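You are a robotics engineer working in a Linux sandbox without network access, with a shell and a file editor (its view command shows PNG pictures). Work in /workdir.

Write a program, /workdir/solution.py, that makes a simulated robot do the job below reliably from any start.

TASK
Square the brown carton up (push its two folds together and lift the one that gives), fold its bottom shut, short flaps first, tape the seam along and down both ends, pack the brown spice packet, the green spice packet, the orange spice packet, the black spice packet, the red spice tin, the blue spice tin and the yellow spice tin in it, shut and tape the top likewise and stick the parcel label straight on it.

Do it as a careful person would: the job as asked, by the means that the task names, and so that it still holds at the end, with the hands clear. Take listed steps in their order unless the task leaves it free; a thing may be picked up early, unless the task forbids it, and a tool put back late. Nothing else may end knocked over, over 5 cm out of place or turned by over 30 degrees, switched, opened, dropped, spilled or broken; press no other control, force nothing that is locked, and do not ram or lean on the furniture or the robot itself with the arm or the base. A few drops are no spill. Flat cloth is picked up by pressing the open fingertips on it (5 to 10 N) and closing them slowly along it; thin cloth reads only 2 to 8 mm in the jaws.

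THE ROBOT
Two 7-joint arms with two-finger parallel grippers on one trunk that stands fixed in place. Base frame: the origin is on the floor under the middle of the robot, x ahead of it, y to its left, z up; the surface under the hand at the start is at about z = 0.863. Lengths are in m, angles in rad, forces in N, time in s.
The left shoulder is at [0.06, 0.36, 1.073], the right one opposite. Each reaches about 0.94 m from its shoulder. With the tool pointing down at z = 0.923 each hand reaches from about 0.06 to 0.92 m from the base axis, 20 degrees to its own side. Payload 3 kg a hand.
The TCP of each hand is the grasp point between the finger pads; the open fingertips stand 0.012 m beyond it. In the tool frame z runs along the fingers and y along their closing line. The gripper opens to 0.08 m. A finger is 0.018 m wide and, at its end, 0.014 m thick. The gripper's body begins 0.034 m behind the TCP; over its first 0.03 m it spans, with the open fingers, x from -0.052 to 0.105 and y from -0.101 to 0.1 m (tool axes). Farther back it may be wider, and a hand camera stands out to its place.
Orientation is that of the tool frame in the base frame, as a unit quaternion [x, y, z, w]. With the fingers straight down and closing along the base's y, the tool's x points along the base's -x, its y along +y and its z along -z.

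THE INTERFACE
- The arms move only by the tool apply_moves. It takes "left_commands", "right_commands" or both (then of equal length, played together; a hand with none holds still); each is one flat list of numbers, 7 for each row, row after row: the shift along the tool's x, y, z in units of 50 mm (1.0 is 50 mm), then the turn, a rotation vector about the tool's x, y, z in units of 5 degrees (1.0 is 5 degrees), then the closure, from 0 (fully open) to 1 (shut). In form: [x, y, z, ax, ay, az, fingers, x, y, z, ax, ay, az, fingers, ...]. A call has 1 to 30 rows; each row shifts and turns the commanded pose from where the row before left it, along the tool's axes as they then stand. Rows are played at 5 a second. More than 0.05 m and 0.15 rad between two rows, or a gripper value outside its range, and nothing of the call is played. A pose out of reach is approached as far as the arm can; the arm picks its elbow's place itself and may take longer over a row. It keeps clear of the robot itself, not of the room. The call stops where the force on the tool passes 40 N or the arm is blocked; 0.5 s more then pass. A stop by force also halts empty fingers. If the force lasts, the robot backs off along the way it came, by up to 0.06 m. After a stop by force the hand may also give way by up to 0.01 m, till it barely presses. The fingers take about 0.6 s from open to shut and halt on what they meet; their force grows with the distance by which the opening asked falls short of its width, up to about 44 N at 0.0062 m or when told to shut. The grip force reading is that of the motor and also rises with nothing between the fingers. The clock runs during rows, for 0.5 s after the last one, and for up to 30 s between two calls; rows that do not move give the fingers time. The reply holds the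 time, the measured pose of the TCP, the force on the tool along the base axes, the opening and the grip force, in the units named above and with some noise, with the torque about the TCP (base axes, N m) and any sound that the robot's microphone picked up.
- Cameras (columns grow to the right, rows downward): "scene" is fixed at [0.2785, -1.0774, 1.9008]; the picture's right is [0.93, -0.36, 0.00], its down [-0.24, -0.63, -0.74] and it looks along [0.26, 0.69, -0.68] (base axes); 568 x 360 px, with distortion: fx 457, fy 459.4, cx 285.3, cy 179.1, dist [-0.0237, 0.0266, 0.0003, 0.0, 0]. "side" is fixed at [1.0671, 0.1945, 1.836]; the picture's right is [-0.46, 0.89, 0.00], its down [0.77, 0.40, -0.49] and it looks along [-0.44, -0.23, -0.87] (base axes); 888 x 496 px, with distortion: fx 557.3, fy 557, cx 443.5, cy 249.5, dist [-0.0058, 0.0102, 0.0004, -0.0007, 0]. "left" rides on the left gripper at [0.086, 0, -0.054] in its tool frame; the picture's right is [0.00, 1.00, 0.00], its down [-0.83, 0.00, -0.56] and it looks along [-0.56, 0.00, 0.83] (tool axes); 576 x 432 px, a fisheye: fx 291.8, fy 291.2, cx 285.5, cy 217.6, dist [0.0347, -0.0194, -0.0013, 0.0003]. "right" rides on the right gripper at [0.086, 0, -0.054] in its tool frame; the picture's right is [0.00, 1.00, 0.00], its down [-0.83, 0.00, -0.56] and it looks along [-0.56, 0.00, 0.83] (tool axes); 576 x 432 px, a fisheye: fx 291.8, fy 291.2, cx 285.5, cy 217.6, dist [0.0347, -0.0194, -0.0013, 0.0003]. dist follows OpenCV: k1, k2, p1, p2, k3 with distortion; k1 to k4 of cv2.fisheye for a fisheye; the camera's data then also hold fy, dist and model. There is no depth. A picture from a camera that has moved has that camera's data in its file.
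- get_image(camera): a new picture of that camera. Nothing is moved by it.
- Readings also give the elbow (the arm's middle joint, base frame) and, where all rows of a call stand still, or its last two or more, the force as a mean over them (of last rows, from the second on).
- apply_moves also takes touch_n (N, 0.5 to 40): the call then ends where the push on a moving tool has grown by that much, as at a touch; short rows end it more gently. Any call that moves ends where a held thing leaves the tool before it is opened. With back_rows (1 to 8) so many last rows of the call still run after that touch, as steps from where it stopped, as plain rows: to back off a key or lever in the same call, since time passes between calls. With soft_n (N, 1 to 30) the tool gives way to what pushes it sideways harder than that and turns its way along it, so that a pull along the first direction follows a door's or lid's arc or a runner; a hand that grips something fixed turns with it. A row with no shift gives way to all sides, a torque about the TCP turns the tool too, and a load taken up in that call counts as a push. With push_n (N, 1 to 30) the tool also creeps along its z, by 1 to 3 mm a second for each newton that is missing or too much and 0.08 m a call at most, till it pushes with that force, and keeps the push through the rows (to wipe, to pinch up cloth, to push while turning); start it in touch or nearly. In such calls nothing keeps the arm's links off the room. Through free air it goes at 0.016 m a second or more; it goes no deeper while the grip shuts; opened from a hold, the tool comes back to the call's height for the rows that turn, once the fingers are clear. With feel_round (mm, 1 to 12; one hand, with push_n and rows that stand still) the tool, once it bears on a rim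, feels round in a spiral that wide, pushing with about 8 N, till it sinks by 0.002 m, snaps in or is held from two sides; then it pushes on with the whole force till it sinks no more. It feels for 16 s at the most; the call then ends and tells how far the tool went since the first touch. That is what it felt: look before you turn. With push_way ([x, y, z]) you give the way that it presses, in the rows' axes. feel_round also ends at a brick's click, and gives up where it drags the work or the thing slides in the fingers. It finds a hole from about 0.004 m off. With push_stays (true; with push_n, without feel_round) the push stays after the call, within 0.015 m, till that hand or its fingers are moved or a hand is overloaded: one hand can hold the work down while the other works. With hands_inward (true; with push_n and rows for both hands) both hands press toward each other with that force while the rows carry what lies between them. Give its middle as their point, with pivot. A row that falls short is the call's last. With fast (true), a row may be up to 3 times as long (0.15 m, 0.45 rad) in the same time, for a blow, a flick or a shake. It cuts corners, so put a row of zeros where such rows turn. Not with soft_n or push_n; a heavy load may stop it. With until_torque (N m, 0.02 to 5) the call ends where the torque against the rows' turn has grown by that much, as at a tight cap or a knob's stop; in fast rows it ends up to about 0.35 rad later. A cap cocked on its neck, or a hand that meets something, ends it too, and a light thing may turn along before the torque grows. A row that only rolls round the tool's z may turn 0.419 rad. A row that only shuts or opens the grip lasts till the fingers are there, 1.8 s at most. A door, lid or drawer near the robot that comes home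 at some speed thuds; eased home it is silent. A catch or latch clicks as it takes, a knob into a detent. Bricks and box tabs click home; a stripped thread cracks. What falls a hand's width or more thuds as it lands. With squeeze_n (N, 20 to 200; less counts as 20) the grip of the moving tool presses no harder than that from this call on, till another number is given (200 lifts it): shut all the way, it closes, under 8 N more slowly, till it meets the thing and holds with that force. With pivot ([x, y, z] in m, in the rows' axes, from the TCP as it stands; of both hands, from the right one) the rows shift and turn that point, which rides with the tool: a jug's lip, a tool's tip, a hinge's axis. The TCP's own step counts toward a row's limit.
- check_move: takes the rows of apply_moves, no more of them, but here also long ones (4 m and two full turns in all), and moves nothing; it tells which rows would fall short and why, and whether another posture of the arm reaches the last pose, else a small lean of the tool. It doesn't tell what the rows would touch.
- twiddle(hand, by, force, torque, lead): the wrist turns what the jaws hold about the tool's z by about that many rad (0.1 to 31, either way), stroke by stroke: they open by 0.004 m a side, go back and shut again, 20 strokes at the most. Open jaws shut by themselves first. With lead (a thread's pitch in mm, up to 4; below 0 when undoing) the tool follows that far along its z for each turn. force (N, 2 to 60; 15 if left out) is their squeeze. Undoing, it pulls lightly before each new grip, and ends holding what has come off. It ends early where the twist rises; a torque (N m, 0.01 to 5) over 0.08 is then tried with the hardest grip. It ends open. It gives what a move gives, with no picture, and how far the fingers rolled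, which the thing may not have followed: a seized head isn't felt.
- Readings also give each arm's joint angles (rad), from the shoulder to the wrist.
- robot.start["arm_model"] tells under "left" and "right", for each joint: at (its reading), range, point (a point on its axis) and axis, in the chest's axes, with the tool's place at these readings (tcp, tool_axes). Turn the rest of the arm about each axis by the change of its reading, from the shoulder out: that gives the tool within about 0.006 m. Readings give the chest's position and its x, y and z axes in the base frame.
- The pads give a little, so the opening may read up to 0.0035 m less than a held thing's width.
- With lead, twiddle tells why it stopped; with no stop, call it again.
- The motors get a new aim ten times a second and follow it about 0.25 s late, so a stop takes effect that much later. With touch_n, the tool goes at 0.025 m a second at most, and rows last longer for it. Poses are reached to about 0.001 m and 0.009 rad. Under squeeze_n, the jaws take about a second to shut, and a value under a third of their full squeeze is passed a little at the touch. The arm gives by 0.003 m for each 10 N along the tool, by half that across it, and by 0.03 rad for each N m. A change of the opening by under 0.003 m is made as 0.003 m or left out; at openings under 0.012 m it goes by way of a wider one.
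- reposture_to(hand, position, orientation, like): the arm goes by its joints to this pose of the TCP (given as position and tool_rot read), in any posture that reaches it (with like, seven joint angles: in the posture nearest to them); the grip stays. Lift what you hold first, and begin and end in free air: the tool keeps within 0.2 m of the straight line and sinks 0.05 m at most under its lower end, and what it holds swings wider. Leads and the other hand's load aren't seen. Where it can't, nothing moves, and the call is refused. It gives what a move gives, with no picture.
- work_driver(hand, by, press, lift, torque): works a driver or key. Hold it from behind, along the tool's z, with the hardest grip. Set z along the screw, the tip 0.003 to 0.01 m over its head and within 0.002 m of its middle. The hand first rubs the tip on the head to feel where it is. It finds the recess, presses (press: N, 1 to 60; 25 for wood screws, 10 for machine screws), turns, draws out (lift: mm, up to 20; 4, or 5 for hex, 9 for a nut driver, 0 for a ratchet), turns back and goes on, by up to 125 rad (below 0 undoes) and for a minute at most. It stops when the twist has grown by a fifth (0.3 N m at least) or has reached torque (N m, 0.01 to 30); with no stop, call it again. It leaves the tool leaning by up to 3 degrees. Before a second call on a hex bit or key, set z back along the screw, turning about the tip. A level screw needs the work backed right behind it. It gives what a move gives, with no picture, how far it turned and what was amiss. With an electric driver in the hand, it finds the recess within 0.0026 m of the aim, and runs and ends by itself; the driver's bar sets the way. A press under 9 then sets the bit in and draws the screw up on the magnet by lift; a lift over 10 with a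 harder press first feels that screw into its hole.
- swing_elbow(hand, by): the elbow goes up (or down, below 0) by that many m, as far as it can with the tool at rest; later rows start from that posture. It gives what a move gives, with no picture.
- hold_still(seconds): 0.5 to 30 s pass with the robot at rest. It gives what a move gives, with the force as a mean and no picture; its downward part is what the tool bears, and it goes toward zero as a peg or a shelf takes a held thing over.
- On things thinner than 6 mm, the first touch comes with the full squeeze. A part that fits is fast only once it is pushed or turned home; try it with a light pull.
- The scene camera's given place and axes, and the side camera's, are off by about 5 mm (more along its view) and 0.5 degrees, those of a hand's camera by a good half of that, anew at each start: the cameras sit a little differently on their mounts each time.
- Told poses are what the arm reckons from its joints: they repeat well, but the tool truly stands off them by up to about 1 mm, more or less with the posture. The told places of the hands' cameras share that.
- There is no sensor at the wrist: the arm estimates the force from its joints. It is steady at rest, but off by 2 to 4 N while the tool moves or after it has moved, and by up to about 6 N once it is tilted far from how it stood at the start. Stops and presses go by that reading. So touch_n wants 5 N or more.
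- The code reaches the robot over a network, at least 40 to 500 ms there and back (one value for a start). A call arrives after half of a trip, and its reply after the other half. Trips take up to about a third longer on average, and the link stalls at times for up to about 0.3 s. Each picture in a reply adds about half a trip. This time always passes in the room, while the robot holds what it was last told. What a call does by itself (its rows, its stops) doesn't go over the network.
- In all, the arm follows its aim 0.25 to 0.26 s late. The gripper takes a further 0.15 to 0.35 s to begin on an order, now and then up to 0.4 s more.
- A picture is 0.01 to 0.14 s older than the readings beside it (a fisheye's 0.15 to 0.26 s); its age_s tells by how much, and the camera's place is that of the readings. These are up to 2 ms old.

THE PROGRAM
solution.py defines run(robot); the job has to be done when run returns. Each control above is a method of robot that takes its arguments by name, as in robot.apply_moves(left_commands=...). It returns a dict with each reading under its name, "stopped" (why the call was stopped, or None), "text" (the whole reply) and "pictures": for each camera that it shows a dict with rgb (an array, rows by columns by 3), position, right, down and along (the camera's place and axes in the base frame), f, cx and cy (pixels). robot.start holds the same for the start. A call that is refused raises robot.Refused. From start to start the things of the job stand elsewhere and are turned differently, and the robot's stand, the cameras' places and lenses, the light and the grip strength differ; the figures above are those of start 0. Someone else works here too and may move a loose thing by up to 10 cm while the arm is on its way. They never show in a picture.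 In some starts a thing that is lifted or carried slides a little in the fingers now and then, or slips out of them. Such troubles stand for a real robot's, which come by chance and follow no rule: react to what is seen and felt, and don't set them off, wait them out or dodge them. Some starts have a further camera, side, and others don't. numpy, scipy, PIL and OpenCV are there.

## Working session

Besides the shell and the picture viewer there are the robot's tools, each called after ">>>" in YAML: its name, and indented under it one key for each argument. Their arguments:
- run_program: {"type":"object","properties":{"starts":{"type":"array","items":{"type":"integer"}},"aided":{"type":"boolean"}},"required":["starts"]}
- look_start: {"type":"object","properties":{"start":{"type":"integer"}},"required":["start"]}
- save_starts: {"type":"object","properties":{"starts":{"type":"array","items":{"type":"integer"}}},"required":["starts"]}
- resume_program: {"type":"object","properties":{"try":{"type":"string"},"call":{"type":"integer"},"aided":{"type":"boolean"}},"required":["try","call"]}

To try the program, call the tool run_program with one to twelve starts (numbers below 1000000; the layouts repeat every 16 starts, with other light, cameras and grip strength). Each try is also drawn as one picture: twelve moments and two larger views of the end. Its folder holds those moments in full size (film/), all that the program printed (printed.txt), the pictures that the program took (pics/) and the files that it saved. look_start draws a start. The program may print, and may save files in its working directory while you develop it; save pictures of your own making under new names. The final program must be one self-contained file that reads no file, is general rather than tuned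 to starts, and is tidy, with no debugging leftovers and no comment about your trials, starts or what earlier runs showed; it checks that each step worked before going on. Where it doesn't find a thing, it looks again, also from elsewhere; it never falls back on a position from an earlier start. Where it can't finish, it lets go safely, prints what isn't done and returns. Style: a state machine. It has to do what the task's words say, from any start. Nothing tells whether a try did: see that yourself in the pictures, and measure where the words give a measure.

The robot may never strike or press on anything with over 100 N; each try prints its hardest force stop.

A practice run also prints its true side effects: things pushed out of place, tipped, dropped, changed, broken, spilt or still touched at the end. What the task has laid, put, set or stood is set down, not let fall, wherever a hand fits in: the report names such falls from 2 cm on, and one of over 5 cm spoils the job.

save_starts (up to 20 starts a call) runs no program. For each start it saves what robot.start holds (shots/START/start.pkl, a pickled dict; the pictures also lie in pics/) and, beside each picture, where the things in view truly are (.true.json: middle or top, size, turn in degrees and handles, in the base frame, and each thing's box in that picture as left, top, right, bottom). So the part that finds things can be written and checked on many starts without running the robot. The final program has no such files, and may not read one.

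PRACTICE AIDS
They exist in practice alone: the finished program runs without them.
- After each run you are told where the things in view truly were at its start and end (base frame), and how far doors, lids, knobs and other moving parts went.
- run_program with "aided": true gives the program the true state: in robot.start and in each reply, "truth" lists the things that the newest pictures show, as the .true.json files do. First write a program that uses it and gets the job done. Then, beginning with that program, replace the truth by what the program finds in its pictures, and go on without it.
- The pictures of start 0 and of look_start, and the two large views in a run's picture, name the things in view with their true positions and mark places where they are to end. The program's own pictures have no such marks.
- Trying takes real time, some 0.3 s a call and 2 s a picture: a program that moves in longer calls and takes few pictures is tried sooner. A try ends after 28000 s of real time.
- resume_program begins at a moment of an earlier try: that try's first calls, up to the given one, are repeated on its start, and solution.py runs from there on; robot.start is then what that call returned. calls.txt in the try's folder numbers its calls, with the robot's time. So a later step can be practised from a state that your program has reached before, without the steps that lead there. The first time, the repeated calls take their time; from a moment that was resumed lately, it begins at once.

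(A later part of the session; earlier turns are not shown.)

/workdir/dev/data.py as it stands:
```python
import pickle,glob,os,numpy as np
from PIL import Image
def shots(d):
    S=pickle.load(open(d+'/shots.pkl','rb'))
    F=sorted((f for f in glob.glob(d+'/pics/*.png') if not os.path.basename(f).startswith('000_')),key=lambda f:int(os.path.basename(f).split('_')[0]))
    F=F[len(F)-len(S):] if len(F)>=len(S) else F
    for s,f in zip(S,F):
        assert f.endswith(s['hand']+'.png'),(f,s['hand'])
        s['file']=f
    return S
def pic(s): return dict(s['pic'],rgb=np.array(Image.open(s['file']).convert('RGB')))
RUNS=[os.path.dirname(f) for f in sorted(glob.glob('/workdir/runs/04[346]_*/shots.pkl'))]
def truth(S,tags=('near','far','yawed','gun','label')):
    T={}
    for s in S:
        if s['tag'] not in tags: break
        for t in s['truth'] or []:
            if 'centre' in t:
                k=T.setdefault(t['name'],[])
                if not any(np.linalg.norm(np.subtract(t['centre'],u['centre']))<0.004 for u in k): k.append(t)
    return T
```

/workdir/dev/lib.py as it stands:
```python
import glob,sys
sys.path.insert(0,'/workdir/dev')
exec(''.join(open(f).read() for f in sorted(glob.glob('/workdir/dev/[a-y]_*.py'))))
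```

```bash
cd /workdir && sed -n 420,560p dev/d_job.py; cat dev/z_dev.py; cat dev/res.py dev/mk.sh dev/lg.sh dev/sm.sh
```

```text
        if arms.move(right=[(p,)], touch_n=8):
            raise Trouble("the hand met something on its way to the tape gun")
        arms.shut("right")
        if not 0.018 < arms.opening("right") < 0.025:
            raise Trouble("the tape gun is not in the fingers")
        arms.move(right=[(p + 0.03 * Z,), (p + 0.25 * Z,)], speed=0.1)

    def lay_tape(self):
        """Up one end, along the seam and down the other end, while the left hand holds the flaps."""
        arms, box = self.arms, self.box

        def roll(keys, **options):
            arms.sweep(lambda along, up, lean: {"right": box.roller(along, up, lean)}, keys, **options)

        def bear(along, up, lean, give):
            roll([(along, up, lean)] * 3)
            free = arms.force("right")[2]
            for _ in range(12):
                push = arms.force("right")[2] - free
                if push > 6.5:
                    return up
                up -= min(8 - push, 6) * give
                roll([(along, up, lean)] * 3)
            raise Trouble("the roller does not bear on the carton")

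        arms.travel(right=[([0.52, -0.3, 1.2],), ([0.55, -0.2, 1.25], box.roller(0, 0, 90)[1])], left=[(), box.astride(0.1, 0.075)])
        arms.move(left=[box.astride(*key) for key in ((0.05, 0.075), (0.035, 0.055), (0.02, 0.04), (-0.002, 0.04))], speed=0.05)
        arms.press("left", -Z, 14)
        arms.travel(right=[box.roller(-0.2, 0.15, 45)])
        roll([(-0.2, 0.15, 45), (-0.16, 0.06, -5), (-0.15, -0.06, -5)])
        arms.trim("right")
        roll([(-0.15, -0.06, -5), (-0.128, -0.06, -5), (-0.128, -0.06, -5), (-0.128, -0.005, -5), (-0.134, 0.008, -5)], speed=0.04)
        roll([(-0.134, 0.008, -5), (-0.129, 0.018, 0), (-0.113, 0.018, 22)])
        up = bear(-0.113, 0.018, 22, 0.00022)
        roll([(-0.113, up, 22), (-0.045, up, 22)], speed=0.05)
        arms.move(left=[box.astride(0.03, 0.04), *(box.long_flap(1, 0.04, *key) for key in ((0.045, 0.07), (0.03, 0.03), (0.014, 0.03)))], speed=0.1)
        arms.press("left", -Z, 18)
        roll([(-0.045, up, 22), (-0.045, up + 0.002, 26), (-0.045, up + 0.002, 56)])
        up = bear(-0.045, up + 0.002, 56, 0.0005)
        roll([(-0.045, up, 56), (0.115, up, 56)], speed=0.05)
        roll([(0.115, up, 56), (0.122, up + 0.003, 56), (0.13, 0.014, 56), (0.142, 0.01, 56), (0.143, -0.008, 56)], speed=0.04)
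        roll([(0.143, -0.008, 56), (0.129, -0.008, 56), (0.129, -0.06, 56)], speed=0.04)
        roll([(0.129, -0.06, 56), (0.15, -0.06, 56), (0.16, 0.06, 56)], speed=0.1)

    def return_gun(self):
        arms, box = self.arms, self.box
        p, R = self.gun_grasp(self.room.at["gun"])
        arms.move(left=[box.long_flap(1, 0.04, 0.04, 0.03), box.long_flap(1, -0.08, 0.12, 0.03)])
        arms.travel(right=[box.roller(0.15, 0.1, 70), ([0.45, -0.2, 1.25], box.roller(0, 0, 90)[1]), ([0.5, -0.33, 1.2], R), (p + 0.15 * Z,), (p + 0.06 * Z,)])
        arms.trim("right")
        arms.move(right=[(p + 0.001 * Z,)], touch_n=12)
        arms.move(right=[(None, None, 0.05)] * 3 + [(p + 0.1 * Z,), (p + 0.3 * Z,)])

    def flip(self):
        """Turns the carton over between the two hands."""
        arms, box = self.arms, self.box

        def holding(gap, height, roll, tilt):
            return {h: box.flank(k, gap, height, roll, tilt) for h, k in SIDE.items()}

        arms.travel(**{h: [step] for h, step in holding(0.07, 0.27, 0, 90).items()})
        arms.sweep(holding, [(0.07, 0.27, 0, 90), (0.05, 0.16, 0, 35), (0.015, 0.108, 0, 35)])
        arms.trim(*HANDS)
        arms.sweep(holding, [(0.015, 0.108, 0, 35), (-0.004, 0.108, 0, 35)], speed=0.03)
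        arms.sweep(holding, [(-0.004, 0.108, 0, 35), (-0.004, 0.19, 0, 0)], speed=0.06, spin=0.4)
        arms.sweep(holding, [(-0.004, 0.19, 0, 0), (-0.004, 0.19, 180, 0)], spin=0.5)
        arms.sweep(holding, [(-0.004, 0.19, 180, 0), (-0.004, 0.11, 180, -20), (-0.004, 0.09, 180, -20)], speed=0.06, spin=0.4)
        arms.sweep(holding, [(-0.004, 0.09, 180, -20), (-0.004, 0.08, 180, -20)], speed=0.02)
        arms.sweep(holding, [(-0.004, 0.08, 180, -20), (0.04, 0.085, 180, -20), (0.07, 0.2, 180, -30), (0.09, 0.28, 160, -70)], speed=0.1)
        self.side = "top"
        return "present"

    # ------------------------------------------------------------ packing

    def present(self):
        self.turn_box(PACK_AT)
        self.refind_items()
        return "pack"

    def pack(self):
        """Sets the next item into the middle of its lane and pushes it to its end."""
        arms, room, name = self.arms, self.room, ITEMS[len(self.packed)]
        if self.attempt:
            self.refind_items()
        if not room.grasp(name, room.at[name], True):
            self.park(name)
            return "pack"
        pose, score = refine([self.view("right")], standing(CREASE["top"], 0), self.box.pose)
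        if score > 1.5 * SEEN:
            self.box, room.at["open"] = Box(pose, CREASE["top"]), pose
        else:
            self.find_box(0)
        box, (lane, end, inner) = self.box, SLOTS[name]
        p, R, opening = self.pick(name, True)
        entry = 0 if end else -0.016 * (lane > 0)
        arms.travel(left=[self.above(p, R, 0.25), box.inside(lane, entry, 0.25)])
        arms.trim("left")
        arms.move(left=[box.inside(lane, entry, 0.17)])
        if arms.move(left=[box.inside(lane, entry, 0.041)], touch_n=8):
            raise Trouble("the hand met something in the carton")
        along, tilt = {1: (0.028, 15), 0: (entry, 0), -1: (-0.016, 0)}[end]
        arms.move(left=[box.inside(lane, along, 0.041, tilt)], speed=0.04, spin=0.3)
        arms.move(left=[(None, None, arms.opening("left") + 0.011)] * 4 + [box.inside(lane, along - 0.03 * sind(tilt), 0.07, tilt)], speed=0.05)
        self.packed.append(name)
        del room.at[name]
        if end:
            behind, tilt = {1: (-0.016, 0), -1: (0.028, 15)}[end]
            arms.move(left=[(None, None, 0.0)] * 2 + [box.inside(lane, behind, 0.07, tilt)], speed=0.06, spin=0.4)
            if not arms.move(left=[box.inside(lane, behind, 0.043, tilt)], touch_n=8):
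                along = min(0.016, inner - 0.014)
                spread = np.linspace(0, 2 * (inner - 0.014 - along), 8)
                arms.move(left=[box.inside(lane, end * along, 0.041), *((None, None, gap) for gap in spread), (), ()], speed=0.04, spin=0.3)
        arms.move(left=[(*box.inside(lane, 0, 0.08), 0.04), box.inside(lane, 0, 0.25)], speed=0.1)
        return "pack" if len(self.packed) < len(ITEMS) else "fold"

    # ------------------------------------------------------------ the label

    def label(self):
        """Peels the label off by its overhanging end, and lays it lengthwise on the top, far end first."""
        arms, box, feeder = self.arms, self.box, self.room.at["feeder"]
        way = turn(Z, feeder[2]) @ X
        tip = placed((-0.044, 0, 0.075), feeder)
        arms.travel(right=[(*pinching(tip - 0.04 * way + 0.2 * Z, way, 45), 0.04), pinching(tip - 0.04 * way, way, 45)])
        arms.trim("right")
        arms.move(right=[pinching(tip, way, 45)], speed=0.05)
        arms.move(right=[(*pinching(tip + up * Z, way, 45), opening) for up, opening in ((0, 0.02), (0.005, 0.008), (0.012, 0), (0.018, 0), (0.018, 0))], squeeze_n=200)
        arms.move(right=[pinching(tip + 0.04 * Z, way, 45), pinching(tip + 0.2 * Z, way, 45)], speed=0.04)
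        far, way = box.at(-0.052, -0.04, 0.002), -box.d

        def laying(back, up, pitch):
            return {"right": pinching(far - back * way + up * Z, way, pitch)}

        arms.travel(right=[laying(0.059, 0.15, 45)["right"]], speed=0.15)
        arms.trim("right")
        arms.sweep(laying, [(0.059, 0.15, 45), (0.059, 0.083, 45), (0.078, 0.06, 45), (0.087, 0.042, 45), (0.0915, 0.028, 48), (0.092, 0.024, 50)], speed=0.03)
        arms.move(right=[(None, None, 0.014)] * 4)
        arms.sweep(laying, [(0.092, 0.024, 50), (0.12, 0.03, 50), (0.15, 0.07, 50)], speed=0.03)
        self.find_box(90)
        return "done"

# ---------------- dev harness ----------------
import pickle, json, time, os
STD=('t:','stops so far','left_','right_','chest','left joints allow','right joints allow')
def f3(v,n=3): return '('+','.join('%.*f'%(n,x) for x in v)+')'
LOGF=open('log.txt','w'); JF=open('readings.txt','w')
def log(*a,**k): print(*a,file=LOGF,flush=True)
class Log:
    def __init__(s,robot):
        s._r=robot; s.start=robot.start; s.Refused=robot.Refused; s.n=0; s.truth={}; s.take(robot.start); s.quiet=False; s.abort=True; s.shots=[]; s.tag=''; s.op={}
    def take(s,r):
        s.now=r.get('truth',[]) or []
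        for t in s.now: s.truth[t['name']]=t
    def brief(s):
        o=[]
        for t in s.now:
            n=t['name'].replace('brown carton','').strip()
            if 'now' in t: o.append('%s=%.1f'%(''.join(w[0] for w in n.split()),t['now']))
            elif n=='': o.append('C%s y%.0f t%.0f'%(f3(t['centre']),t['yaw'],t['tilt']))
        return ' '.join(sorted(o))
    def __getattr__(s,name):
        fn=getattr(s._r,name)
        def call(**kw):
            s.n+=1
            try: r=fn(**kw)
            except s._r.Refused as e:
                log('#%d %s REFUSED %s'%(s.n,name,e)); raise
            if 'truth' in r: s.take(r)
            extra=[l for l in r['text'].split('\n') if not l.startswith(STD) and l!='taken' and l!=r.get('stopped')]
            if name=='get_image':
                s.shots.append(dict(tag=s.tag,opening=s.op.get(kw['camera']),hand=kw['camera'],pic={k:v for k,v in r['pictures'][kw['camera']].items() if k!='rgb'},truth=r.get('truth'),n=s.n)); pickle.dump(s.shots,open('shots.pkl','wb'))
                if not s.quiet: log('#%d img %s %s'%(s.n,kw['camera'],s.brief()))
                return r
            hs=[h for h in HANDS if h+'_commands' in kw or kw.get('hand')==h] or list(HANDS)
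            o='#%d %s t%.0f'%(s.n,'' if name=='apply_moves' else name,r.get('t',0))
            if 'left_position' in r:
                s.op={h:r[h+'_opening'] for h in HANDS}; s.J={h:r[h+'_joint angles'] for h in HANDS}
                print(json.dumps(dict(n=s.n,tag=s.tag,**{k:np.asarray(v).tolist() for k,v in r.items() if k.startswith(('left_','right_'))})),file=JF,flush=True)
                for h in hs: o+=' %s%s F%s o%.4f'%(h[0].upper(),f3(r[h+'_position'],4),f3(r[h+'_ft_force'],1),r[h+'_opening'])
            if not s.quiet or r.get('stopped'): log(o,s.brief(),'STOP:'+str(r['stopped'])[:110] if r.get('stopped') else '',' | '.join(extra)[:400],flush=True)
            if s.abort and r.get('stopped') and 'touch_n' not in kw:
                s._r.get_image(camera='scene'); raise RuntimeError('stop')
            return r
        return call

def joints(A): log('   J',A.last['left_joint angles'],A.last['right_joint angles'])
def dump(r):
    for t in r.now:
        if 'spice' not in t['name']: log('  ',{k:v for k,v in t.items() if k not in('box','moves','shut_open','size','handles','axis')})
STATES='survey clear slide square stand fold tape flip present pack label wipe tidy check'.split()
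class Halt(Exception): pass
def dev(robot,saved=None,until=None,hook=None):
    r=Log(robot); r.abort=False
    if saved: r.n=saved['n']; r.start=r.hold_still(seconds=0.5)
    j=Job(r); dumps=[]; state='survey'
    if saved:
        j.room.at,j.room.edges=saved['at'],saved['edges']; j.__dict__.update(saved['job']); state=saved['state']
        j.box=Box(*saved['box']) if saved['box'] else None; j.arms.aim,j.arms.told_opening=saved['aim'],saved['told']
    def wrapstate(name,fn):
        def call():
            r.tag=name; log('== %s (%s, try %d) @%d'%(name,j.side,j.attempt,r.n))
            dumps.append(pickle.loads(pickle.dumps(dict(n=r.n,state=name,at=j.room.at,edges=j.room.edges,box=j.box and (j.box.pose,j.box.height),aim=j.arms.aim,told=j.arms.told_opening,job={k:v for k,v in j.__dict__.items() if k not in('robot','arms','room','box') and not callable(v)}))))
            pickle.dump(dumps,open('states.pkl','wb'))
            if until and (name==until or name+j.side==until): raise Halt
            try: return fn()
            except (Trouble,robot.Refused) as e: log('!! %s: %s'%(name,e)); r.get_image(camera='scene'); raise
        return call
    for name in STATES:
        if hasattr(j,name): setattr(j,name,wrapstate(name,getattr(j,name)))
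    fc=j.find_carton
    def find_carton(shapes,near):
        pose,key=fc(shapes,near); T={t['name']:t for t in r.now}; o=''
        if 'brown carton' in T:
            c=T['brown carton']; C=np.array(c['centre']); w=T.get('brown carton back wall'); e=turn(Z,c['yaw'])@X
            if 'flat' in j.room.at: C=C+0.0855*e
            elif c["tilt"]>60 and "brown carton inside" in T: C=np.array(T["brown carton inside"]["top"])
            o='err(%.0f,%.0f,%.1f)'%(*((pose[:2]-C[:2])*1e3),wrap(pose[2]-c['yaw'],0,180))
        log('-- carton %s key %s %s'%(f3(pose),key,o)); return pose,key
    j.find_carton=find_carton
    rf=globals()['refine']
    if hook: hook(j,r)
    try: j.run(state)
    except (Halt,SystemExit): pass
    log('== end @%d'%r.n)
    return j,r
#!/usr/bin/env python3
"""res.py RUN CALL [state]: prints a line SAVED=... for the state that began at that call"""
import sys,pickle,base64,glob,os
d=glob.glob('/workdir/runs/%s*'%sys.argv[1])[0]
S=[s for s in pickle.load(open(d+'/states.pkl','rb')) if s['n']==int(sys.argv[2])][-1]
if len(sys.argv)>3: S['state']=sys.argv[3]
S['n']+=int(os.environ.get('OFF',0))
print('import base64\nSAVED=pickle.loads(base64.b64decode(%r))'%base64.b64encode(pickle.dumps(S)).decode())
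#!/bin/bash
# build dev solution: parts + harness + experiment from stdin
cd /workdir; cat dev/[a-y]_*.py dev/z_dev.py - > solution.py; python3 -m py_compile solution.py
#!/bin/bash
# compact log of a run: lg.sh [run] ; FROM=call TO=call
d=$(ls -d /workdir/runs/${1:-$(basename $(/workdir/dev/last.sh))}* | head -1)
grep -v ' img ' $d/log.txt | awk -v a=${FROM:-0} -v b=${TO:-99999} '/^#/{n=substr($1,2)+0} n>=a&&n<=b' | sed 's/[a-z]*f=-\?0.[0-4] *//g; s/ [blr]w=[0-9.]*\( .*[lr]w=\)/\1/; s/ lw=[0-9.]*\( .*rw=\)/\1/; s/ o0.07[89].//g; s/STOP:stopped in row/STOP/; s/the force on the tool changed by as much as was asked.*/touch/' | sed "${SED:-}" | cut -c1-${W:-200}
#!/bin/bash
# summary of runs: states, troubles, vision errors
for d in /workdir/runs/${1:-$(basename $(/workdir/dev/last.sh) | cut -c1-3)}*; do echo "# $(basename $d)"; grep -E '^(==|!!|--)' $d/log.txt | sed 's/ (\(bottom\|top\), try 0)//; s/^== //; s/-- carton ([^)]*) key/c/' | tr '\n' ';' | cut -c1-${W:-1500}; echo; tail -n 3 $d/printed.txt | cut -c1-300; done
```

```bash
cd /workdir && cat dev/b_sight.py
```

```text
# ---------------------------------------------------------------- the shapes of things

HALF_L, HALF_W, FLAP = 0.122, 0.0875, 0.085
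ITEMS = ("brown", "green", "orange", "black", "red", "blue", "yellow")
TINS = ITEMS[4:]


def block(x0, x1, y0, y1, z0, z1):
    return np.array([(x, y, z) for z in (z0, z1) for x in (x0, x1) for y in (y0, y1)], float)


def drum(x, y, r, z0, z1):
    return np.array([(x + r * cosd(a), y + r * sind(a), z) for z in (z0, z1) for a in range(0, 360, 20)])


def drawing(*corners):
    """A drawing on the leaning page of the leaflet, from its corners as (sideways, height)."""
    return np.array([(h / 2, -u, h) for u, h in corners])


# A thing is a list of convex parts, each with its colour, in the thing's own axes and above the table.
SHAPES = {
    **{name: [(name, block(-0.035, 0.035, -0.022, 0.022, 0, 0.038))] for name in ITEMS[:4]},
    **{name: [(name, drum(0, 0, 0.0235, 0.008, 0.039))] for name in TINS},
    "flat": [("card", block(-0.206, 0.206, -0.1355, 0.1355, 0, 0.01))],
    "gun": [("red", drum(0.1315, 0.027, 0.036, 0.054, 0.055)), ("red", block(-0.067, 0.067, -0.011, 0.011, 0.016, 0.042))],
    "feeder": [("dark", block(-0.028, 0.08, -0.059, 0.059, 0, 0.074)), ("print", block(-0.057, 0.057, -0.038, 0.038, 0.075, 0.075))],
    "leaflet": [("ink", drawing((-0.146, 0.055), (-0.113, 0.082), (-0.05, 0.062), (-0.052, 0.035), (-0.085, 0.013), (-0.144, 0.033))),
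                ("ink", drawing((0.054, 0.014), (0.054, 0.076), (0.151, 0.076), (0.151, 0.014))),
                ("ink", drawing((-0.097, 0.142), (-0.065, 0.158), (-0.005, 0.14), (-0.006, 0.115), (-0.035, 0.097), (-0.094, 0.118)))],
}


def lying_tube(angle):
    """The opened carton on its side, about the middle of its lower wall, with its narrow walls at that angle."""
    corners = block(-0.1233, 0.1233, -0.1355, 0.1355, 0, 1)
    return [("card", corners * [1, 1, 0.007 + 0.171 * sind(angle)] + 0.171 * cosd(angle) * corners[:, 2:] * X)]


def standing(height, angle):
    """The upright carton, with its upper long flaps hinged at that height and folded in by that angle."""
    ridge, top = 0.088 - FLAP * sind(angle), height + FLAP * cosd(angle) + 0.001
    return [("card", np.vstack([block(-0.1205, 0.1205, -0.087, 0.087, height - 0.101, height),
                                block(-0.121, 0.121, -0.079, 0.079, 0, height if angle else top),
                                block(-0.112, 0.112, -0.088, 0.088, 0, height), block(-0.112, 0.112, -ridge, ridge, top, top)]))]


def placed(points, pose):
    """Points of a thing in the base frame, for its pose (x, y, yaw)."""
    c, s = cosd(pose[2]), sind(pose[2])
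    return np.asarray(points, float) @ [[c, s, 0], [-s, c, 0], [0, 0, 1]] + [pose[0], pose[1], TABLE]


# ---------------------------------------------------------------- sight

# Hue, its spread, and the saturation from which a colour counts in full.
HUES = {"brown": (19, 5, 0.48), "green": (96, 22, 0.33), "orange": (31, 5, 0.6), "red": (1, 8, 0.48),
        "blue": (220, 20, 0.42), "yellow": (48, 7, 0.68), "card": (29, 10, 0.3), "ink": (26, 14, 0.28)}
CELL = 0.004
AREA = np.stack(np.meshgrid(np.arange(0.15, 1.15, CELL), np.arange(-0.85, 0.65, CELL), [TABLE], indexing="ij"), -1)[:, :, 0]


def ramp(v, none, full):
    return np.clip((v - none) / (full - none), 0, 1)


class View:
    """A picture of a hand camera, with its colours taken relative to those of the bare table."""

    def __init__(self, picture, hand, opening, mount):
        self.picture, self.hand = picture, hand
        self.remount(mount)
        rgb = cv2.GaussianBlur(np.float32(picture["rgb"]), (0, 0), 0.8)
        row, column = np.indices(rgb.shape[:2]) - np.array([picture["cy"], picture["cx"]])[:, None, None]
        aside = abs(column) - 1180 * opening
        finger = (row > 64) & (aside > -10) & (aside < 58 + 1.1 * (row - 64))
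        self.hidden = finger | (row > 155) | (np.hypot(row, column) > 1.07 * picture["f"])
        self.maps = {}

        bare = self.sample(rgb, AREA[40:190:3, 70:295:3]).reshape(-1, 3)
        bare = bare[~np.isnan(bare[:, 0])]
        bare = bare[bare.min(1) >= 0.8 * bare.max(1)] if len(bare) > 200 else rgb.reshape(-1, 3)
        white = np.median(bare[bare[:, 1] >= np.median(bare[:, 1])], axis=0)
        self.hue, saturation, self.value = cv2.split(cv2.cvtColor(np.float32(rgb / white), cv2.COLOR_RGB2HSV))
        self.saturation = saturation * self.value / (self.value + 0.04)

    def remount(self, mount):
        """Corrects the camera's told place by a shift and a small turn in its own axes."""
        told = np.array([self.picture[k] for k in ("right", "down", "along")], float)
        self.eye = self.picture["position"] + mount[:3] @ told
        self.axes = Rotation.from_rotvec(mount[3:]).as_matrix().T @ told
        self.plans = {}

    def cast(self, points):
        """The places on the table that these points hide."""
        return self.eye + (points - self.eye) * ((self.eye[2] - TABLE) / np.maximum(self.eye[2] - points[:, 2:], 0.01))

    def sample(self, image, points):
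        """What a picture-sized array holds where the points show, and NaN where they don't."""
        x, y, z = np.moveaxis((points - self.eye) @ self.axes.T, -1, 0)
        c, r = self.picture, np.maximum(np.hypot(x, y), 1e-9)
        angle = np.minimum(np.arctan2(r, z), 1.3)
        scale = angle * np.polyval([*c["dist"][::-1], 1], angle ** 2) / r
        u, v = np.float32(x * scale * c["f"] + c["cx"]), np.float32(y * scale * c["fy"] + c["cy"])
        values = cv2.remap(image, u, v, cv2.INTER_LINEAR, borderMode=cv2.BORDER_REPLICATE)
        values[cv2.remap(self.hidden.view(np.uint8), u, v, cv2.INTER_NEAREST, borderValue=1) > 0] = np.nan
        return values

    def likeness(self, colour):
        """From 0 to 1 for each pixel."""
        if colour not in self.maps:
            if colour in HUES:
                hue, spread, full = HUES[colour]
                like = np.exp(-0.5 * (wrap(self.hue - hue) / spread) ** 2) * ramp(self.saturation, 0.05, full)
                like = like * (ramp(self.saturation, 0.75, 0.5) if colour == "card" else 1)
            elif colour in ("black", "dark"):
                like = ramp(self.value, 0.75, 0.4) * ramp(self.saturation, 0.45, 0.25)
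                like = cv2.morphologyEx(like, cv2.MORPH_CLOSE, np.ones((7, 7))) if colour == "black" else like
            elif colour == "pale":
                like = ramp(self.value, 0.35, 0.6) * ramp(self.saturation, 0.28, 0.12)
            else:
                like = 1 - self.likeness("dark")
            self.maps[colour] = np.float32(like)
        return self.maps[colour]

    def contrast(self, colour, corners, reach):
        """Round the outline of a convex part: by how much more of its colour there is just inside than just outside."""
        ahead = corners.mean(0) - self.eye
        plane = tool(ahead, self.axes[0])[:, :2]
        rays = corners - self.eye
        flat = rays @ plane * (ahead @ ahead / np.maximum(rays @ ahead, 1e-3))[:, None]
        hull = flat[cv2.convexHull(np.float32(flat), returnPoints=False)[:, 0]]
        edges = np.roll(hull, -1, axis=0) - hull
        lengths = np.linalg.norm(edges, axis=1) + 1e-9
        ends = np.cumsum(lengths)
        along = (np.arange(90) + 0.5) / 90 * ends[-1]
        k = np.searchsorted(ends, along)
        way = edges[k] / lengths[k, None]
        points = hull[k] + way * (along - ends[k] + lengths[k])[:, None]
        offsets = reach * np.array([-7, -5, -3, -1, 1, 3, 5, 7])[:, None, None] / 8
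        values = self.sample(self.likeness(colour), self.eye + ahead + (points + offsets * way[:, ::-1] * [1, -1]) @ plane.T)
        steps = values[:4].mean(0) - values[4:].mean(0)
        return steps[~np.isnan(steps)]


def plan(views, colour, height):
    """A map, seen from above, of where a colour shows at some height over the table."""
    for v in views:
        if (colour, height) not in v.plans:
            v.plans[colour, height] = v.sample(v.likeness(colour), AREA + height * Z)
    maps = np.array([v.plans[colour, height] for v in views])
    return np.nansum(maps, axis=0) / np.maximum((~np.isnan(maps)).sum(0), 1).astype(np.float32)


def agreement(views, parts, pose, reach=0.005):
    """How well a thing at that pose explains the pictures: near 1 at best, near 0 where it is not there or not in sight."""
    steps = np.concatenate([v.contrast(colour, placed(corners, pose), reach) for colour, corners in parts for v in views])
    return float(steps.sum() / max(len(steps), 45 * len(parts)))


def refine(views, parts, pose, spread=0.012):
    """The pose near this one that explains the pictures best, and its agreement."""
    size = max(np.ptp(np.vstack([c for _, c in parts])[:, :2], axis=0)) / 2
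    for reach in np.geomspace(spread, 0.005, 2 if spread < 0.02 else 3):
        simplex = np.vstack([pose, pose + np.diag([reach, reach, math.degrees(reach / size)]) * 0.6])
        best = minimize(lambda p: -agreement(views, parts, p, reach), pose, method="Nelder-Mead",
                        options={"initial_simplex": simplex, "xatol": 0.1, "fatol": 0.001, "maxfev": 90})
        pose = best.x
    return pose, -best.fun


def search(views, parts, yaws, where):
    """The best pose for a thing among the cells `where`, and its agreement."""
    scores = []
    for yaw in yaws:
        total = 0
        for colour, corners in parts:
            cells = placed(corners, (0, 0, yaw))[:, 1::-1] / CELL
            n = int(abs(cells).max()) + 6
            inside = cv2.fillConvexPoly(np.zeros((2 * n + 1, 2 * n + 1), np.float32), cv2.convexHull(np.int32(np.round(cells + n))), 1)
            round_it = cv2.dilate(inside, np.ones((7, 7))) - inside
            height = round(float(corners[:, 2].max() if len(corners) > 6 else corners[:, 2].mean()), 3)
            total = total + cv2.filter2D(plan(views, colour, height), -1, inside / inside.sum() - round_it / round_it.sum())
        scores.append(total)
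    best, found = np.where(where, np.max(scores, axis=0), -9), []
    while len(found) < (2 if any(a > 0.25 for _, a in found) else 8):
        i, j = np.unravel_index(np.argmax(best), best.shape)
        starts = [np.array([*AREA[i, j, :2], yaw]) for yaw in yaws]
        found.append(refine(views, parts, max(starts, key=lambda pose: agreement(views, parts, pose, 0.012))))
        best[max(i - 10, 0):i + 11, max(j - 10, 0):j + 11] = -9
    return max(found, key=lambda f: f[1])


def find_mounts(views):
    """How the two cameras truly sit on the hands: so that all views agree on where the table's pattern lies."""
    step = 0.0015
    cells = np.stack(np.meshgrid(np.arange(0.25, 0.95, step), np.arange(-0.6, 0.45, step), [TABLE], indexing="ij"), -1)[:, :, 0]
    patterns, bare = [], []
    for v in views:
        value = np.nan_to_num(v.sample(v.value, cells)) + 0.01
        patterns.append(np.uint8(np.clip(128 + 400 * (value / cv2.GaussianBlur(value, (0, 0), 8) - 1), 0, 255)))
        bare.append(cv2.erode(np.uint8(v.sample(v.likeness("pale"), cells) > 0.5), np.ones((25, 25))))
    pairs = []
    for a, b in itertools.combinations(range(len(views)), 2):
        here = cv2.goodFeaturesToTrack(patterns[a], 40, 0.1, 25, mask=bare[a] & bare[b], blockSize=15)
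        if here is not None:
            there, found, _ = cv2.calcOpticalFlowPyrLK(patterns[a], patterns[b], here, None, winSize=(27, 27), maxLevel=2)
            ends = [cells[0, 0] + step * p[found > 0] @ np.array([Y, X]) for p in (here, there)]
            pairs.append([(views[k], (p - views[k].eye) @ views[k].axes.T) for k, p in zip((a, b), ends)])

    def misfit(sigmas):
        mounts = dict(zip(HANDS, sigmas.reshape(2, 6) * np.repeat([0.003, 0.005], 3)))
        for v in views:
            v.remount(mounts[v.hand])
        gaps = [np.subtract(*(v.cast(v.eye + rays @ v.axes) for v, rays in pair))[:, :2].ravel() for pair in pairs]
        return np.concatenate([sigmas, *(g / 0.001 for g in gaps)]), mounts

    return misfit(least_squares(lambda s: misfit(s)[0], np.zeros(12), loss="cauchy").x)[1]


def table_edges(views):
    """The x of the table's near edge and the y of its left edge."""
    pale = np.max([np.nan_to_num(v.sample(v.likeness("pale"), AREA)) for v in views], axis=0) > 0.9
    x, y = AREA[:, 0, 0], AREA[0, :, 1]
    near = x[(pale[:, abs(y - 0.05) < 0.3].mean(1) < 0.3) & (x < 0.34)]
    left = y[(pale[abs(x - 0.55) < 0.22].mean(0) < 0.3) & (y > 0.3)]
    return max(near, default=0.25), min(left, default=0.5)


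def slotted_end(views, pose):
    """The flat carton's pose, turned so that its x runs from the narrow upper wall to the wide one."""
    slots = np.array([(-0.033, y, 0.009) for y in np.linspace(0.06, 0.125, 8) for y in (y, -y)])

    def shade(yaw):
        across = placed(slots, (*pose[:2], yaw)) + np.linspace(-0.008, 0.008, 9)[:, None, None] * (turn(Z, yaw) @ X)
        values = np.hstack([v.sample(v.value, across) for v in views])
        return np.nanmean(values.min(0) / values.max(0))
    return np.array([*pose[:2], wrap(min((pose[2], pose[2] + 180), key=shade), -90)])
```

```bash
cd /workdir && cat dev/c_room.py; cat dev/ov.py; cat dev/mock.py
```

```text
# ---------------------------------------------------------------- room to move

# The bulk of a thing: upright boxes with rounded corners, as (x0, x1, y0, y1, top, radius) in its own axes.
BULK = {
    **{name: [(-0.035, 0.035, -0.022, 0.022, 0.038, 0)] for name in ITEMS[:4]},
    **{name: [(-0.024, 0.024, -0.024, 0.024, 0.039, 0.024)] for name in TINS},
    "gun": [(-0.067, 0.09, -0.012, 0.012, 0.044, 0), (0.0785, 0.1845, -0.026, 0.08, 0.055, 0.053), (0.16, 0.25, -0.046, 0.004, 0.056, 0.012)],
    "feeder": [(-0.028, 0.08, -0.059, 0.059, 0.076, 0), (-0.057, 0.057, -0.038, 0.038, 0.076, 0)],
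    "leaflet": [(h / 2 - 0.02, 0.19, -0.21, 0.21, h, 0) for h in np.linspace(0.038, 0.266, 7)],
    "flat": [(-0.206, 0.206, -0.1355, 0.1355, 0.01, 0)],
    "open": [(-0.127, 0.127, -0.092, 0.092, 0.192, 0)],
}


def distance(points, bulk, pose):
    """From each point to a thing of that bulk and pose; below zero inside it. Poses may be given as arrays."""
    c, s = np.cos(np.radians(pose[2])), np.sin(np.radians(pose[2]))
    dx, dy = points[..., 0] - pose[0], points[..., 1] - pose[1]
    x, y, least = c * dx + s * dy, c * dy - s * dx, np.inf
    for x0, x1, y0, y1, top, radius in bulk:
        u, v = abs(x - (x0 + x1) / 2) - (x1 - x0) / 2 + radius, abs(y - (y0 + y1) / 2) - (y1 - y0) / 2 + radius
        beside = np.hypot(np.maximum(u, 0), np.maximum(v, 0)) + np.minimum(np.maximum(u, v), 0) - radius
        least = np.minimum(least, np.maximum(beside, points[..., 2] - TABLE - top))
    return least


def lattice(x0, x1, y0, y1, z0, z1, step=0.018):
    sides = [np.linspace(a, b, math.ceil((b - a) / step) + 1) for a, b in ((x0, x1), (y0, y1), (z0, z1))]
    return np.array(list(itertools.product(*sides)))


@functools.cache
def outline(name):
    points = np.vstack([lattice(*part[:4], 0, 0, 0.006) for part in BULK[name]])
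    return points[abs(distance(points, BULK[name], (0, 0, 0))) < 0.003]


def rim(name, pose):
    """Points round the foot of a thing."""
    return placed(outline(name), pose)


PALM = np.vstack([lattice(-0.013, 0.013, -0.1, 0.1, -0.034, -0.034), lattice(-0.021, 0.021, -0.1, 0.1, -0.105, -0.06),
                  lattice(-0.052, -0.052, -0.016, 0.016, -0.085, -0.041), lattice(0.075, 0.105, -0.015, 0.015, -0.085, -0.047),
                  *(drum(0, 0, 0.047, z, z - 0.025) for z in (-0.105, -0.155))])


def hand_points(hand, p, R, opening):
    """Points on a hand and on the wrist's housing, which stands out toward the shoulder."""
    fingers = [(x, k * (opening / 2 + y), z) for x in (-0.009, 0.009) for k in (-1, 1) for y, z in ((0, 0.012), (0.014, 0.012), (0.019, -0.012), (0.026, -0.03))]
    back = R.T @ (SHOULDER[hand] - p)
    housing = placed(lattice(0.05, 0.13, -0.13, 0.13, -0.16, -0.16, 0.03), (0, 0, heading(back))) - TABLE * Z
    return p + np.vstack([fingers, PALM, housing]) @ R.T


def in_reach(hand, p, R):
    wrist = p - 0.21 * R[:, 2] - SHOULDER[hand]
    along = wrist @ R[:, 2]
    turned = split(hand, p, R)[6] - easy_yaw(hand, p)
    return math.hypot(np.linalg.norm(wrist - along * R[:, 2]) - 0.088, along) < 0.708 and abs(turned) < 153


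def reachable(hand, p, R):
    """This position, drawn toward the shoulder as far as it takes to reach it."""
    way = unit((SHOULDER[hand] - p) * [1, 1, 0])
    return next((p + back * way for back in np.arange(0, 0.3, 0.01) if in_reach(hand, p + back * way, R)), p)


# Where the arms do each part of the work with ease, as the carton's pose.
STAND_AT, SHUT_AT, PACK_AT = (0.5, 0.0, 90.0), (0.535, 0.02, 170.0), (0.52, -0.05, 143.0)
TURNING = [(-0.158, 0.158, -0.158, 0.158, 1, 0.158)]
SQUARING = [(-0.212, 0.212, -0.142, 0.142, 1, 0), (-0.24, 0.24, -0.046, 0.046, 1, 0)]
FIXED = ("gun", "feeder", "leaflet")
GRASP_HEIGHT, LANE_OFFSET = 0.026, 0.009


class Room:
    """Where things stand on the table, and where that leaves space to work."""

    def __init__(self):
        self.at, self.edges = {}, (0.25, 0.5)

    def items(self):
        return [name for name in ITEMS if name in self.at]

    def clearance(self, points, **changes):
        """How near some points come to any thing; `changes` gives other poses for things, or None to leave them out."""
        return min(distance(points, BULK[name], pose).min() for name, pose in {**self.at, **changes}.items() if pose is not None)

    def space_for(self, p, R, opening, **changes):
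        """The left hand's clearance as it comes along its fingers to this pose; below zero where it can't get there."""
        if not (in_reach("left", p, R) and in_reach("left", p - 0.08 * R[:, 2], R)):
            return -1.0
        points = np.vstack([hand_points("left", p - back * R[:, 2], R, opening) for back in (0, 0.03)])
        return min(self.clearance(points, **changes), 2 * (points[:, 2].min() - TABLE))

    def grasp(self, name, pose, for_packing, **changes):
        """The left hand's best pose and opening for taking an item, or None."""
        tin, best = name in TINS, (-np.inf, None)
        if for_packing:
            ways = itertools.product(range(0, 360, 15 if tin else 180), (0,), (0,), (0 if tin else LANE_OFFSET,))
        else:
            ways = itertools.product(range(0, 360, 15) if tin else (0, 25, 90, 155, 180, 205, 270, 335),
                                     (0, 10, -10, 20, -20, 30, -30, 40, -40), (0, 10, -10), (0,) if tin else (0, 0.02, -0.02))
        for twist, pitch, roll, offset in ways:
            R, askew = down(pose[2] + twist, pitch) @ turn(X, roll), 0 if tin else abs(wrap(twist, 0, 180))
            opening = 0.066 if tin else 0.08 if askew else 0.062
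            p = placed((0, 0, GRASP_HEIGHT), pose) - offset * turn(Z, pose[2] + twist) @ X
            effort = abs(pitch) / 3000 + abs(roll) / 1000 + abs(offset) / 4 + (0.012 if askew else 0)
            effort += abs(wrap(pose[2] + twist - easy_yaw("left", p))) / 50000
            if 0.016 - effort > best[0] and not (askew and offset):
                space = self.space_for(p, R, opening, **{name: None, **changes})
                if space > 0.004 and min(space, 0.016) - effort > best[0]:
                    best = min(space, 0.016) - effort, (p, R, opening)
        return best[1]

    def first_to_shift(self, name):
        """The item itself if there is a grasp for it, or else the neighbour that is in the way of one."""
        others = [other for other in self.items() if other != name]
        if self.grasp(name, self.at[name], False):
            return name
        grasp = self.grasp(name, self.at[name], False, **dict.fromkeys(others))
        if grasp is None:
            return None
        return min(others, key=lambda other: distance(hand_points("left", *grasp), BULK[other], self.at[other]).min())

    @staticmethod
    def leeway(points, path):
        """How far some points keep from the flat carton on this path, and from the work that follows."""
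        turning = min(distance(points, TURNING, at).min() for at in (STAND_AT, SHUT_AT, PACK_AT))
        if path is None:
            return turning
        return min(turning, distance(points, SQUARING, path[-1]).min(), distance(points[:, None], BULK["flat"], path.T).min() - 0.008)

    def parking(self, name, grasp, path):
        """A pose out of the way at which an item so grasped can be set down and later taken up, and the hand's pose for it."""
        (near, left), old, spots = self.edges, self.at[name], []
        for x, y, yaw in itertools.product(np.arange(near + 0.08, 0.73, 0.02), np.arange(left - 0.05, 0.1, -0.02), (0,) if name in TINS else (0, 45, 90, 135)):
            points = rim(name, (x, y, yaw))
            space = min(self.clearance(points, **{name: None, "flat": None}), self.leeway(points, path) + 0.02)
            if space > 0.015 and self.leeway(points, path) > 0.008 and math.dist((x, y), old[:2]) > 0.04:
                spots.append((min(space, 0.045) - 0.02 * math.dist((x, y), old[:2]), (x, y, yaw)))
        for _, (x, y, yaw) in sorted(spots, reverse=True):
            if self.grasp(name, (x, y, yaw), True, open=self.at.get("open", PACK_AT), flat=None):
                for twist in sorted(wrap(yaw - old[2] + np.arange(0, 360, 30 if name in TINS else 180)), key=abs):
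                    p, R = turn(Z, twist) @ (grasp[0] - [*old[:2], 0]) + [x, y, 0], turn(Z, twist) @ grasp[1]
                    if self.space_for(p, R, grasp[2], **{name: None}) > 0.008:
                        return np.array([x, y, yaw]), p, R
        return None

    def squaring_room(self, pose):
        """The least space between the fixed things and the carton or the right hand while it is squared there."""
        e = turn(Z, pose[2]) @ X
        hands = [hand_points("right", placed((x, 0, 0.015), pose), turn(np.cross(Z, e), -6) @ tool(-Z, e), 0.05) for x in (0.205, 0.226)]
        return min(distance(np.vstack([*hands, rim("flat", pose)]), BULK[name], self.at[name]).min() for name in FIXED)

    def slide_path(self):
        """The flat carton's way to a pose at which it can be squared, clear of the fixed things and of most items."""
        start, t = self.at["flat"], np.linspace(0, 1, 15)[:, None]
        if 0.575 < start[0] < 0.64 and -0.12 < start[1] < 0.1 and -109 < start[2] < -78 and self.squaring_room(start) > 0.006:
            return start[None]
        fixed = np.vstack([rim(name, self.at[name]) for name in FIXED])[::2, None]
        rims = [rim(name, self.at[name])[::2] for name in self.items()]
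        wanted = np.minimum(distance(fixed, BULK["flat"], start).min() - 0.002 + 0.08 * t[:, 0], 0.018)
        best = (np.inf, None)
        for goal in itertools.product((0.59, 0.61, 0.625), np.arange(-0.1, 0.09, 0.02), (-103, -94, -85)):
            if self.squaring_room(goal) > 0.016:
                lost = [self.leeway(r, np.array([goal])) < 0.008 for r in rims]
                for bow in itertools.product((0, -0.03, 0.03, -0.06), (0, 0.03, -0.03, 0.06), (0,)):
                    path = start + (goal - start) * np.hstack([t, t, t * t * (3 - 2 * t)]) + np.sin(np.pi * t) ** 0.7 * bow
                    cost = 3 * np.linalg.norm(np.diff(path * [1, 1, 0.002], axis=0), axis=1).sum() + abs(goal[1])
                    if cost + sum(lost) < best[0] and (distance(fixed, BULK["flat"], path.T).min(0) >= wanted).all():
                        cost += sum(gone or self.leeway(r, path) < 0.008 for r, gone in zip(rims, lost))
                        best = min(best, (cost, path), key=lambda b: b[0])
        return best[1]
"""helpers: views from a run's shots, overlays"""
exec(open('/workdir/dev/lib.py').read())
import data,pickle
from PIL import Image
def run_dir(n): return sorted(glob.glob('/workdir/runs/%s*'%n))[0]
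def mounts_of(d): return pickle.load(open(d+'/states.pkl','rb'))[-1]['job']['mounts']
def views_of(run,ns):
    d=run_dir(run); M=mounts_of(d); S={s['n']:s for s in data.shots(d)}
    return [View(data.pic(S[n]),S[n]['hand'],S[n]['opening'],M[S[n]['hand']]) for n in ns]
def pix(v,P):
    x,y,z=((np.atleast_2d(P)-v.eye)@v.axes.T).T; c=v.picture; r=np.maximum(np.hypot(x,y),1e-9); a=np.arctan2(r,z); s=a*np.polyval([*c['dist'][::-1],1],a*a)/r
    return np.c_[x*s*c['f']+c['cx'],y*s*c['fy']+c['cy']]
def draw(v,parts=(),pose=None,like=None,pts=None):
    im=np.ascontiguousarray(v.picture['rgb'] if like is None else np.uint8(np.dstack([v.likeness(like)*255]*3)))
    im=im.copy()
    for col,c in parts:
        P=placed(c,pose); ahead=P.mean(0)-v.eye; pl=tool(ahead,v.axes[0])[:,:2]; R=P-v.eye; f=R@pl/(R@ahead)[:,None]
        H=P[cv2.convexHull(np.float32(f),returnPoints=False)[:,0]]
        for a,b in zip(H,np.roll(H,-1,0)):
            for u in pix(v,np.linspace(a,b,25)): cv2.circle(im,(int(round(u[0])),int(round(u[1]))),0,(255,0,255),-1)
    if pts is not None:
        for u in pix(v,pts): cv2.circle(im,(int(round(u[0])),int(round(u[1]))),1,(0,255,255),-1)
    return im[::-1,::-1]
def sheet(ims,cols,scale=1,out='/workdir/v/m.png'):
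    h,w=ims[0].shape[:2]; ims=list(ims)+[np.zeros_like(ims[0])]*(-len(ims)%cols)
    W=np.vstack([np.hstack(ims[i:i+cols]) for i in range(0,len(ims),cols)])
    Image.fromarray(W).resize((int(W.shape[1]*scale),int(W.shape[0]*scale)),Image.LANCZOS).save(out)
"""mock.py LAYOUT..: dry run with ideal vision; reports IK trouble and hand/obstacle overlaps"""
exec(open('/workdir/dev/lib.py').read())
import pickle,kin,sys,collections
L=pickle.load(open('/workdir/v/layouts.pkl','rb'))
class Mock:
    class Refused(Exception): pass
    def __init__(s):
        st=kin._s; s.q={h:np.array(st[h+'_joint angles']) for h in HANDS}; s.P={h:kin.ARM[h].fk(s.q[h])[:2] for h in HANDS}; s.o=dict.fromkeys(HANDS,0.08); s.t=0; s.n=0; s.pics=0; s.f=0
        s.start=s.reply(); s.bad={}; s.state=''
    def reply(s,stop=None):
        r={'stopped':stop,'text':'heard: rip'}
        for h in HANDS:
            o=s.o[h]
            if o<0.001: o={'clear':0.043,'pack':0.043,'tape':0.022}.get(s.state,0.003)
            r.update({h+'_position':s.P[h][0],h+'_tool_rot':Rotation.from_matrix(s.P[h][1]).as_quat(),h+'_opening':o,h+'_ft_force':[0,0,s.n*4.0],h+'_grip_force':30})
        return r
    def note(s,k,v):
        k=(s.state,k)
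        if k not in s.bad or v[0]<s.bad[k][0]: s.bad[k]=v
    def apply_moves(s,**kw):
        s.n+=1; R_={h:np.reshape(kw[h+'_commands'],(-1,7)) for h in HANDS if h+'_commands' in kw}
        for i in range(len(next(iter(R_.values())))):
            s.t+=0.2
            for h,rows in R_.items():
                r=rows[i]; assert np.linalg.norm(r[:3])<=1.0001 and np.linalg.norm(r[3:6])*math.radians(5)<=0.15001,r
                if 'touch_n' in kw: s.t+=max(0,np.linalg.norm(r[:3])*0.05/0.025-0.2)/len(R_)
                p,R=s.P[h]; p=p+R@r[:3]*0.05; R=R@Rotation.from_rotvec(np.radians(r[3:6]*5)).as_matrix(); s.P[h]=(p,R); s.o[h]=0.08*(1-r[6])
                if IK:
                    q,ok=kin.ARM[h].ik(p,R,s.q[h],it=25,pull=0.1); s.q[h]=q
                    if not ok: s.note(h+' ik',(-round(float(np.linalg.norm(kin.ARM[h].fk(q)[0]-p)),3),s.n,np.round(p,2).tolist(),np.round(q,1).tolist()))
                pts=hand_points(h,p,R,s.o[h])
                for n in s.job.room.at:
                    if n in('flat','open') or (n in ITEMS and s.state in('clear','pack')) or (n=='gun' and s.state=='tape' and h=='right') or (n=='feeder' and s.state=='label'): continue
                    d=distance(pts,BULK[n],s.job.room.at[n]).min()
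                    if d<0.004: s.note(h+' '+n,(round(float(d),3),s.n))
            if IK and i%2==0:
                g=kin.gap(*(kin.balls(h,s.q[h]) for h in HANDS))
                if g<0.0: s.note('arms',(round(float(g),3),s.n))
        s.t+=0.7
        return s.reply('as much as was asked' if 'touch_n' in kw and s.state=='slide' else None)
    def hold_still(s,seconds): s.t+=seconds; return s.reply()
IK='noik' not in sys.argv
for k in [int(a) for a in sys.argv[1:] if a.isdigit()]:
    m=Mock(); j=Job(m); m.job=j; at,near,left=L[k]
    def view(h): m.pics+=1
    j.view=view; globals().update(refine=lambda v,s,p,*a:(np.array(p,float),0.5))
    def survey():
        for pl in LOOKOUTS[:3]: j.look(pl)
        j.room.at=dict(at); j.room.edges=(near,min(left,max(at[n][1] for n in ITEMS)+0.1)); return 'clear'
    j.survey=survey; j.find_items=lambda v:[]
    def fc(shapes,near):
        j.look(BESIDE); K=list(shapes); return np.array(near,float),(77 if 77 in K else K[-1])
    j.find_carton=fc
    for name in 'survey clear slide square stand fold tape flip present pack label'.split():
        def w(name=name,fn=getattr(j,name)):
            m.state=name; return fn()
        setattr(j,name,w)
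    if os.path.exists('/workdir/dev/mockhook.py') if (os:=__import__('os')) else 0: exec(open('/workdir/dev/mockhook.py').read())
    j.run(); print(k,'t=%.0f calls %d pics %d'%(m.t,m.n,m.pics))
    for key,v in m.bad.items(): print('   ',*key,v)
```

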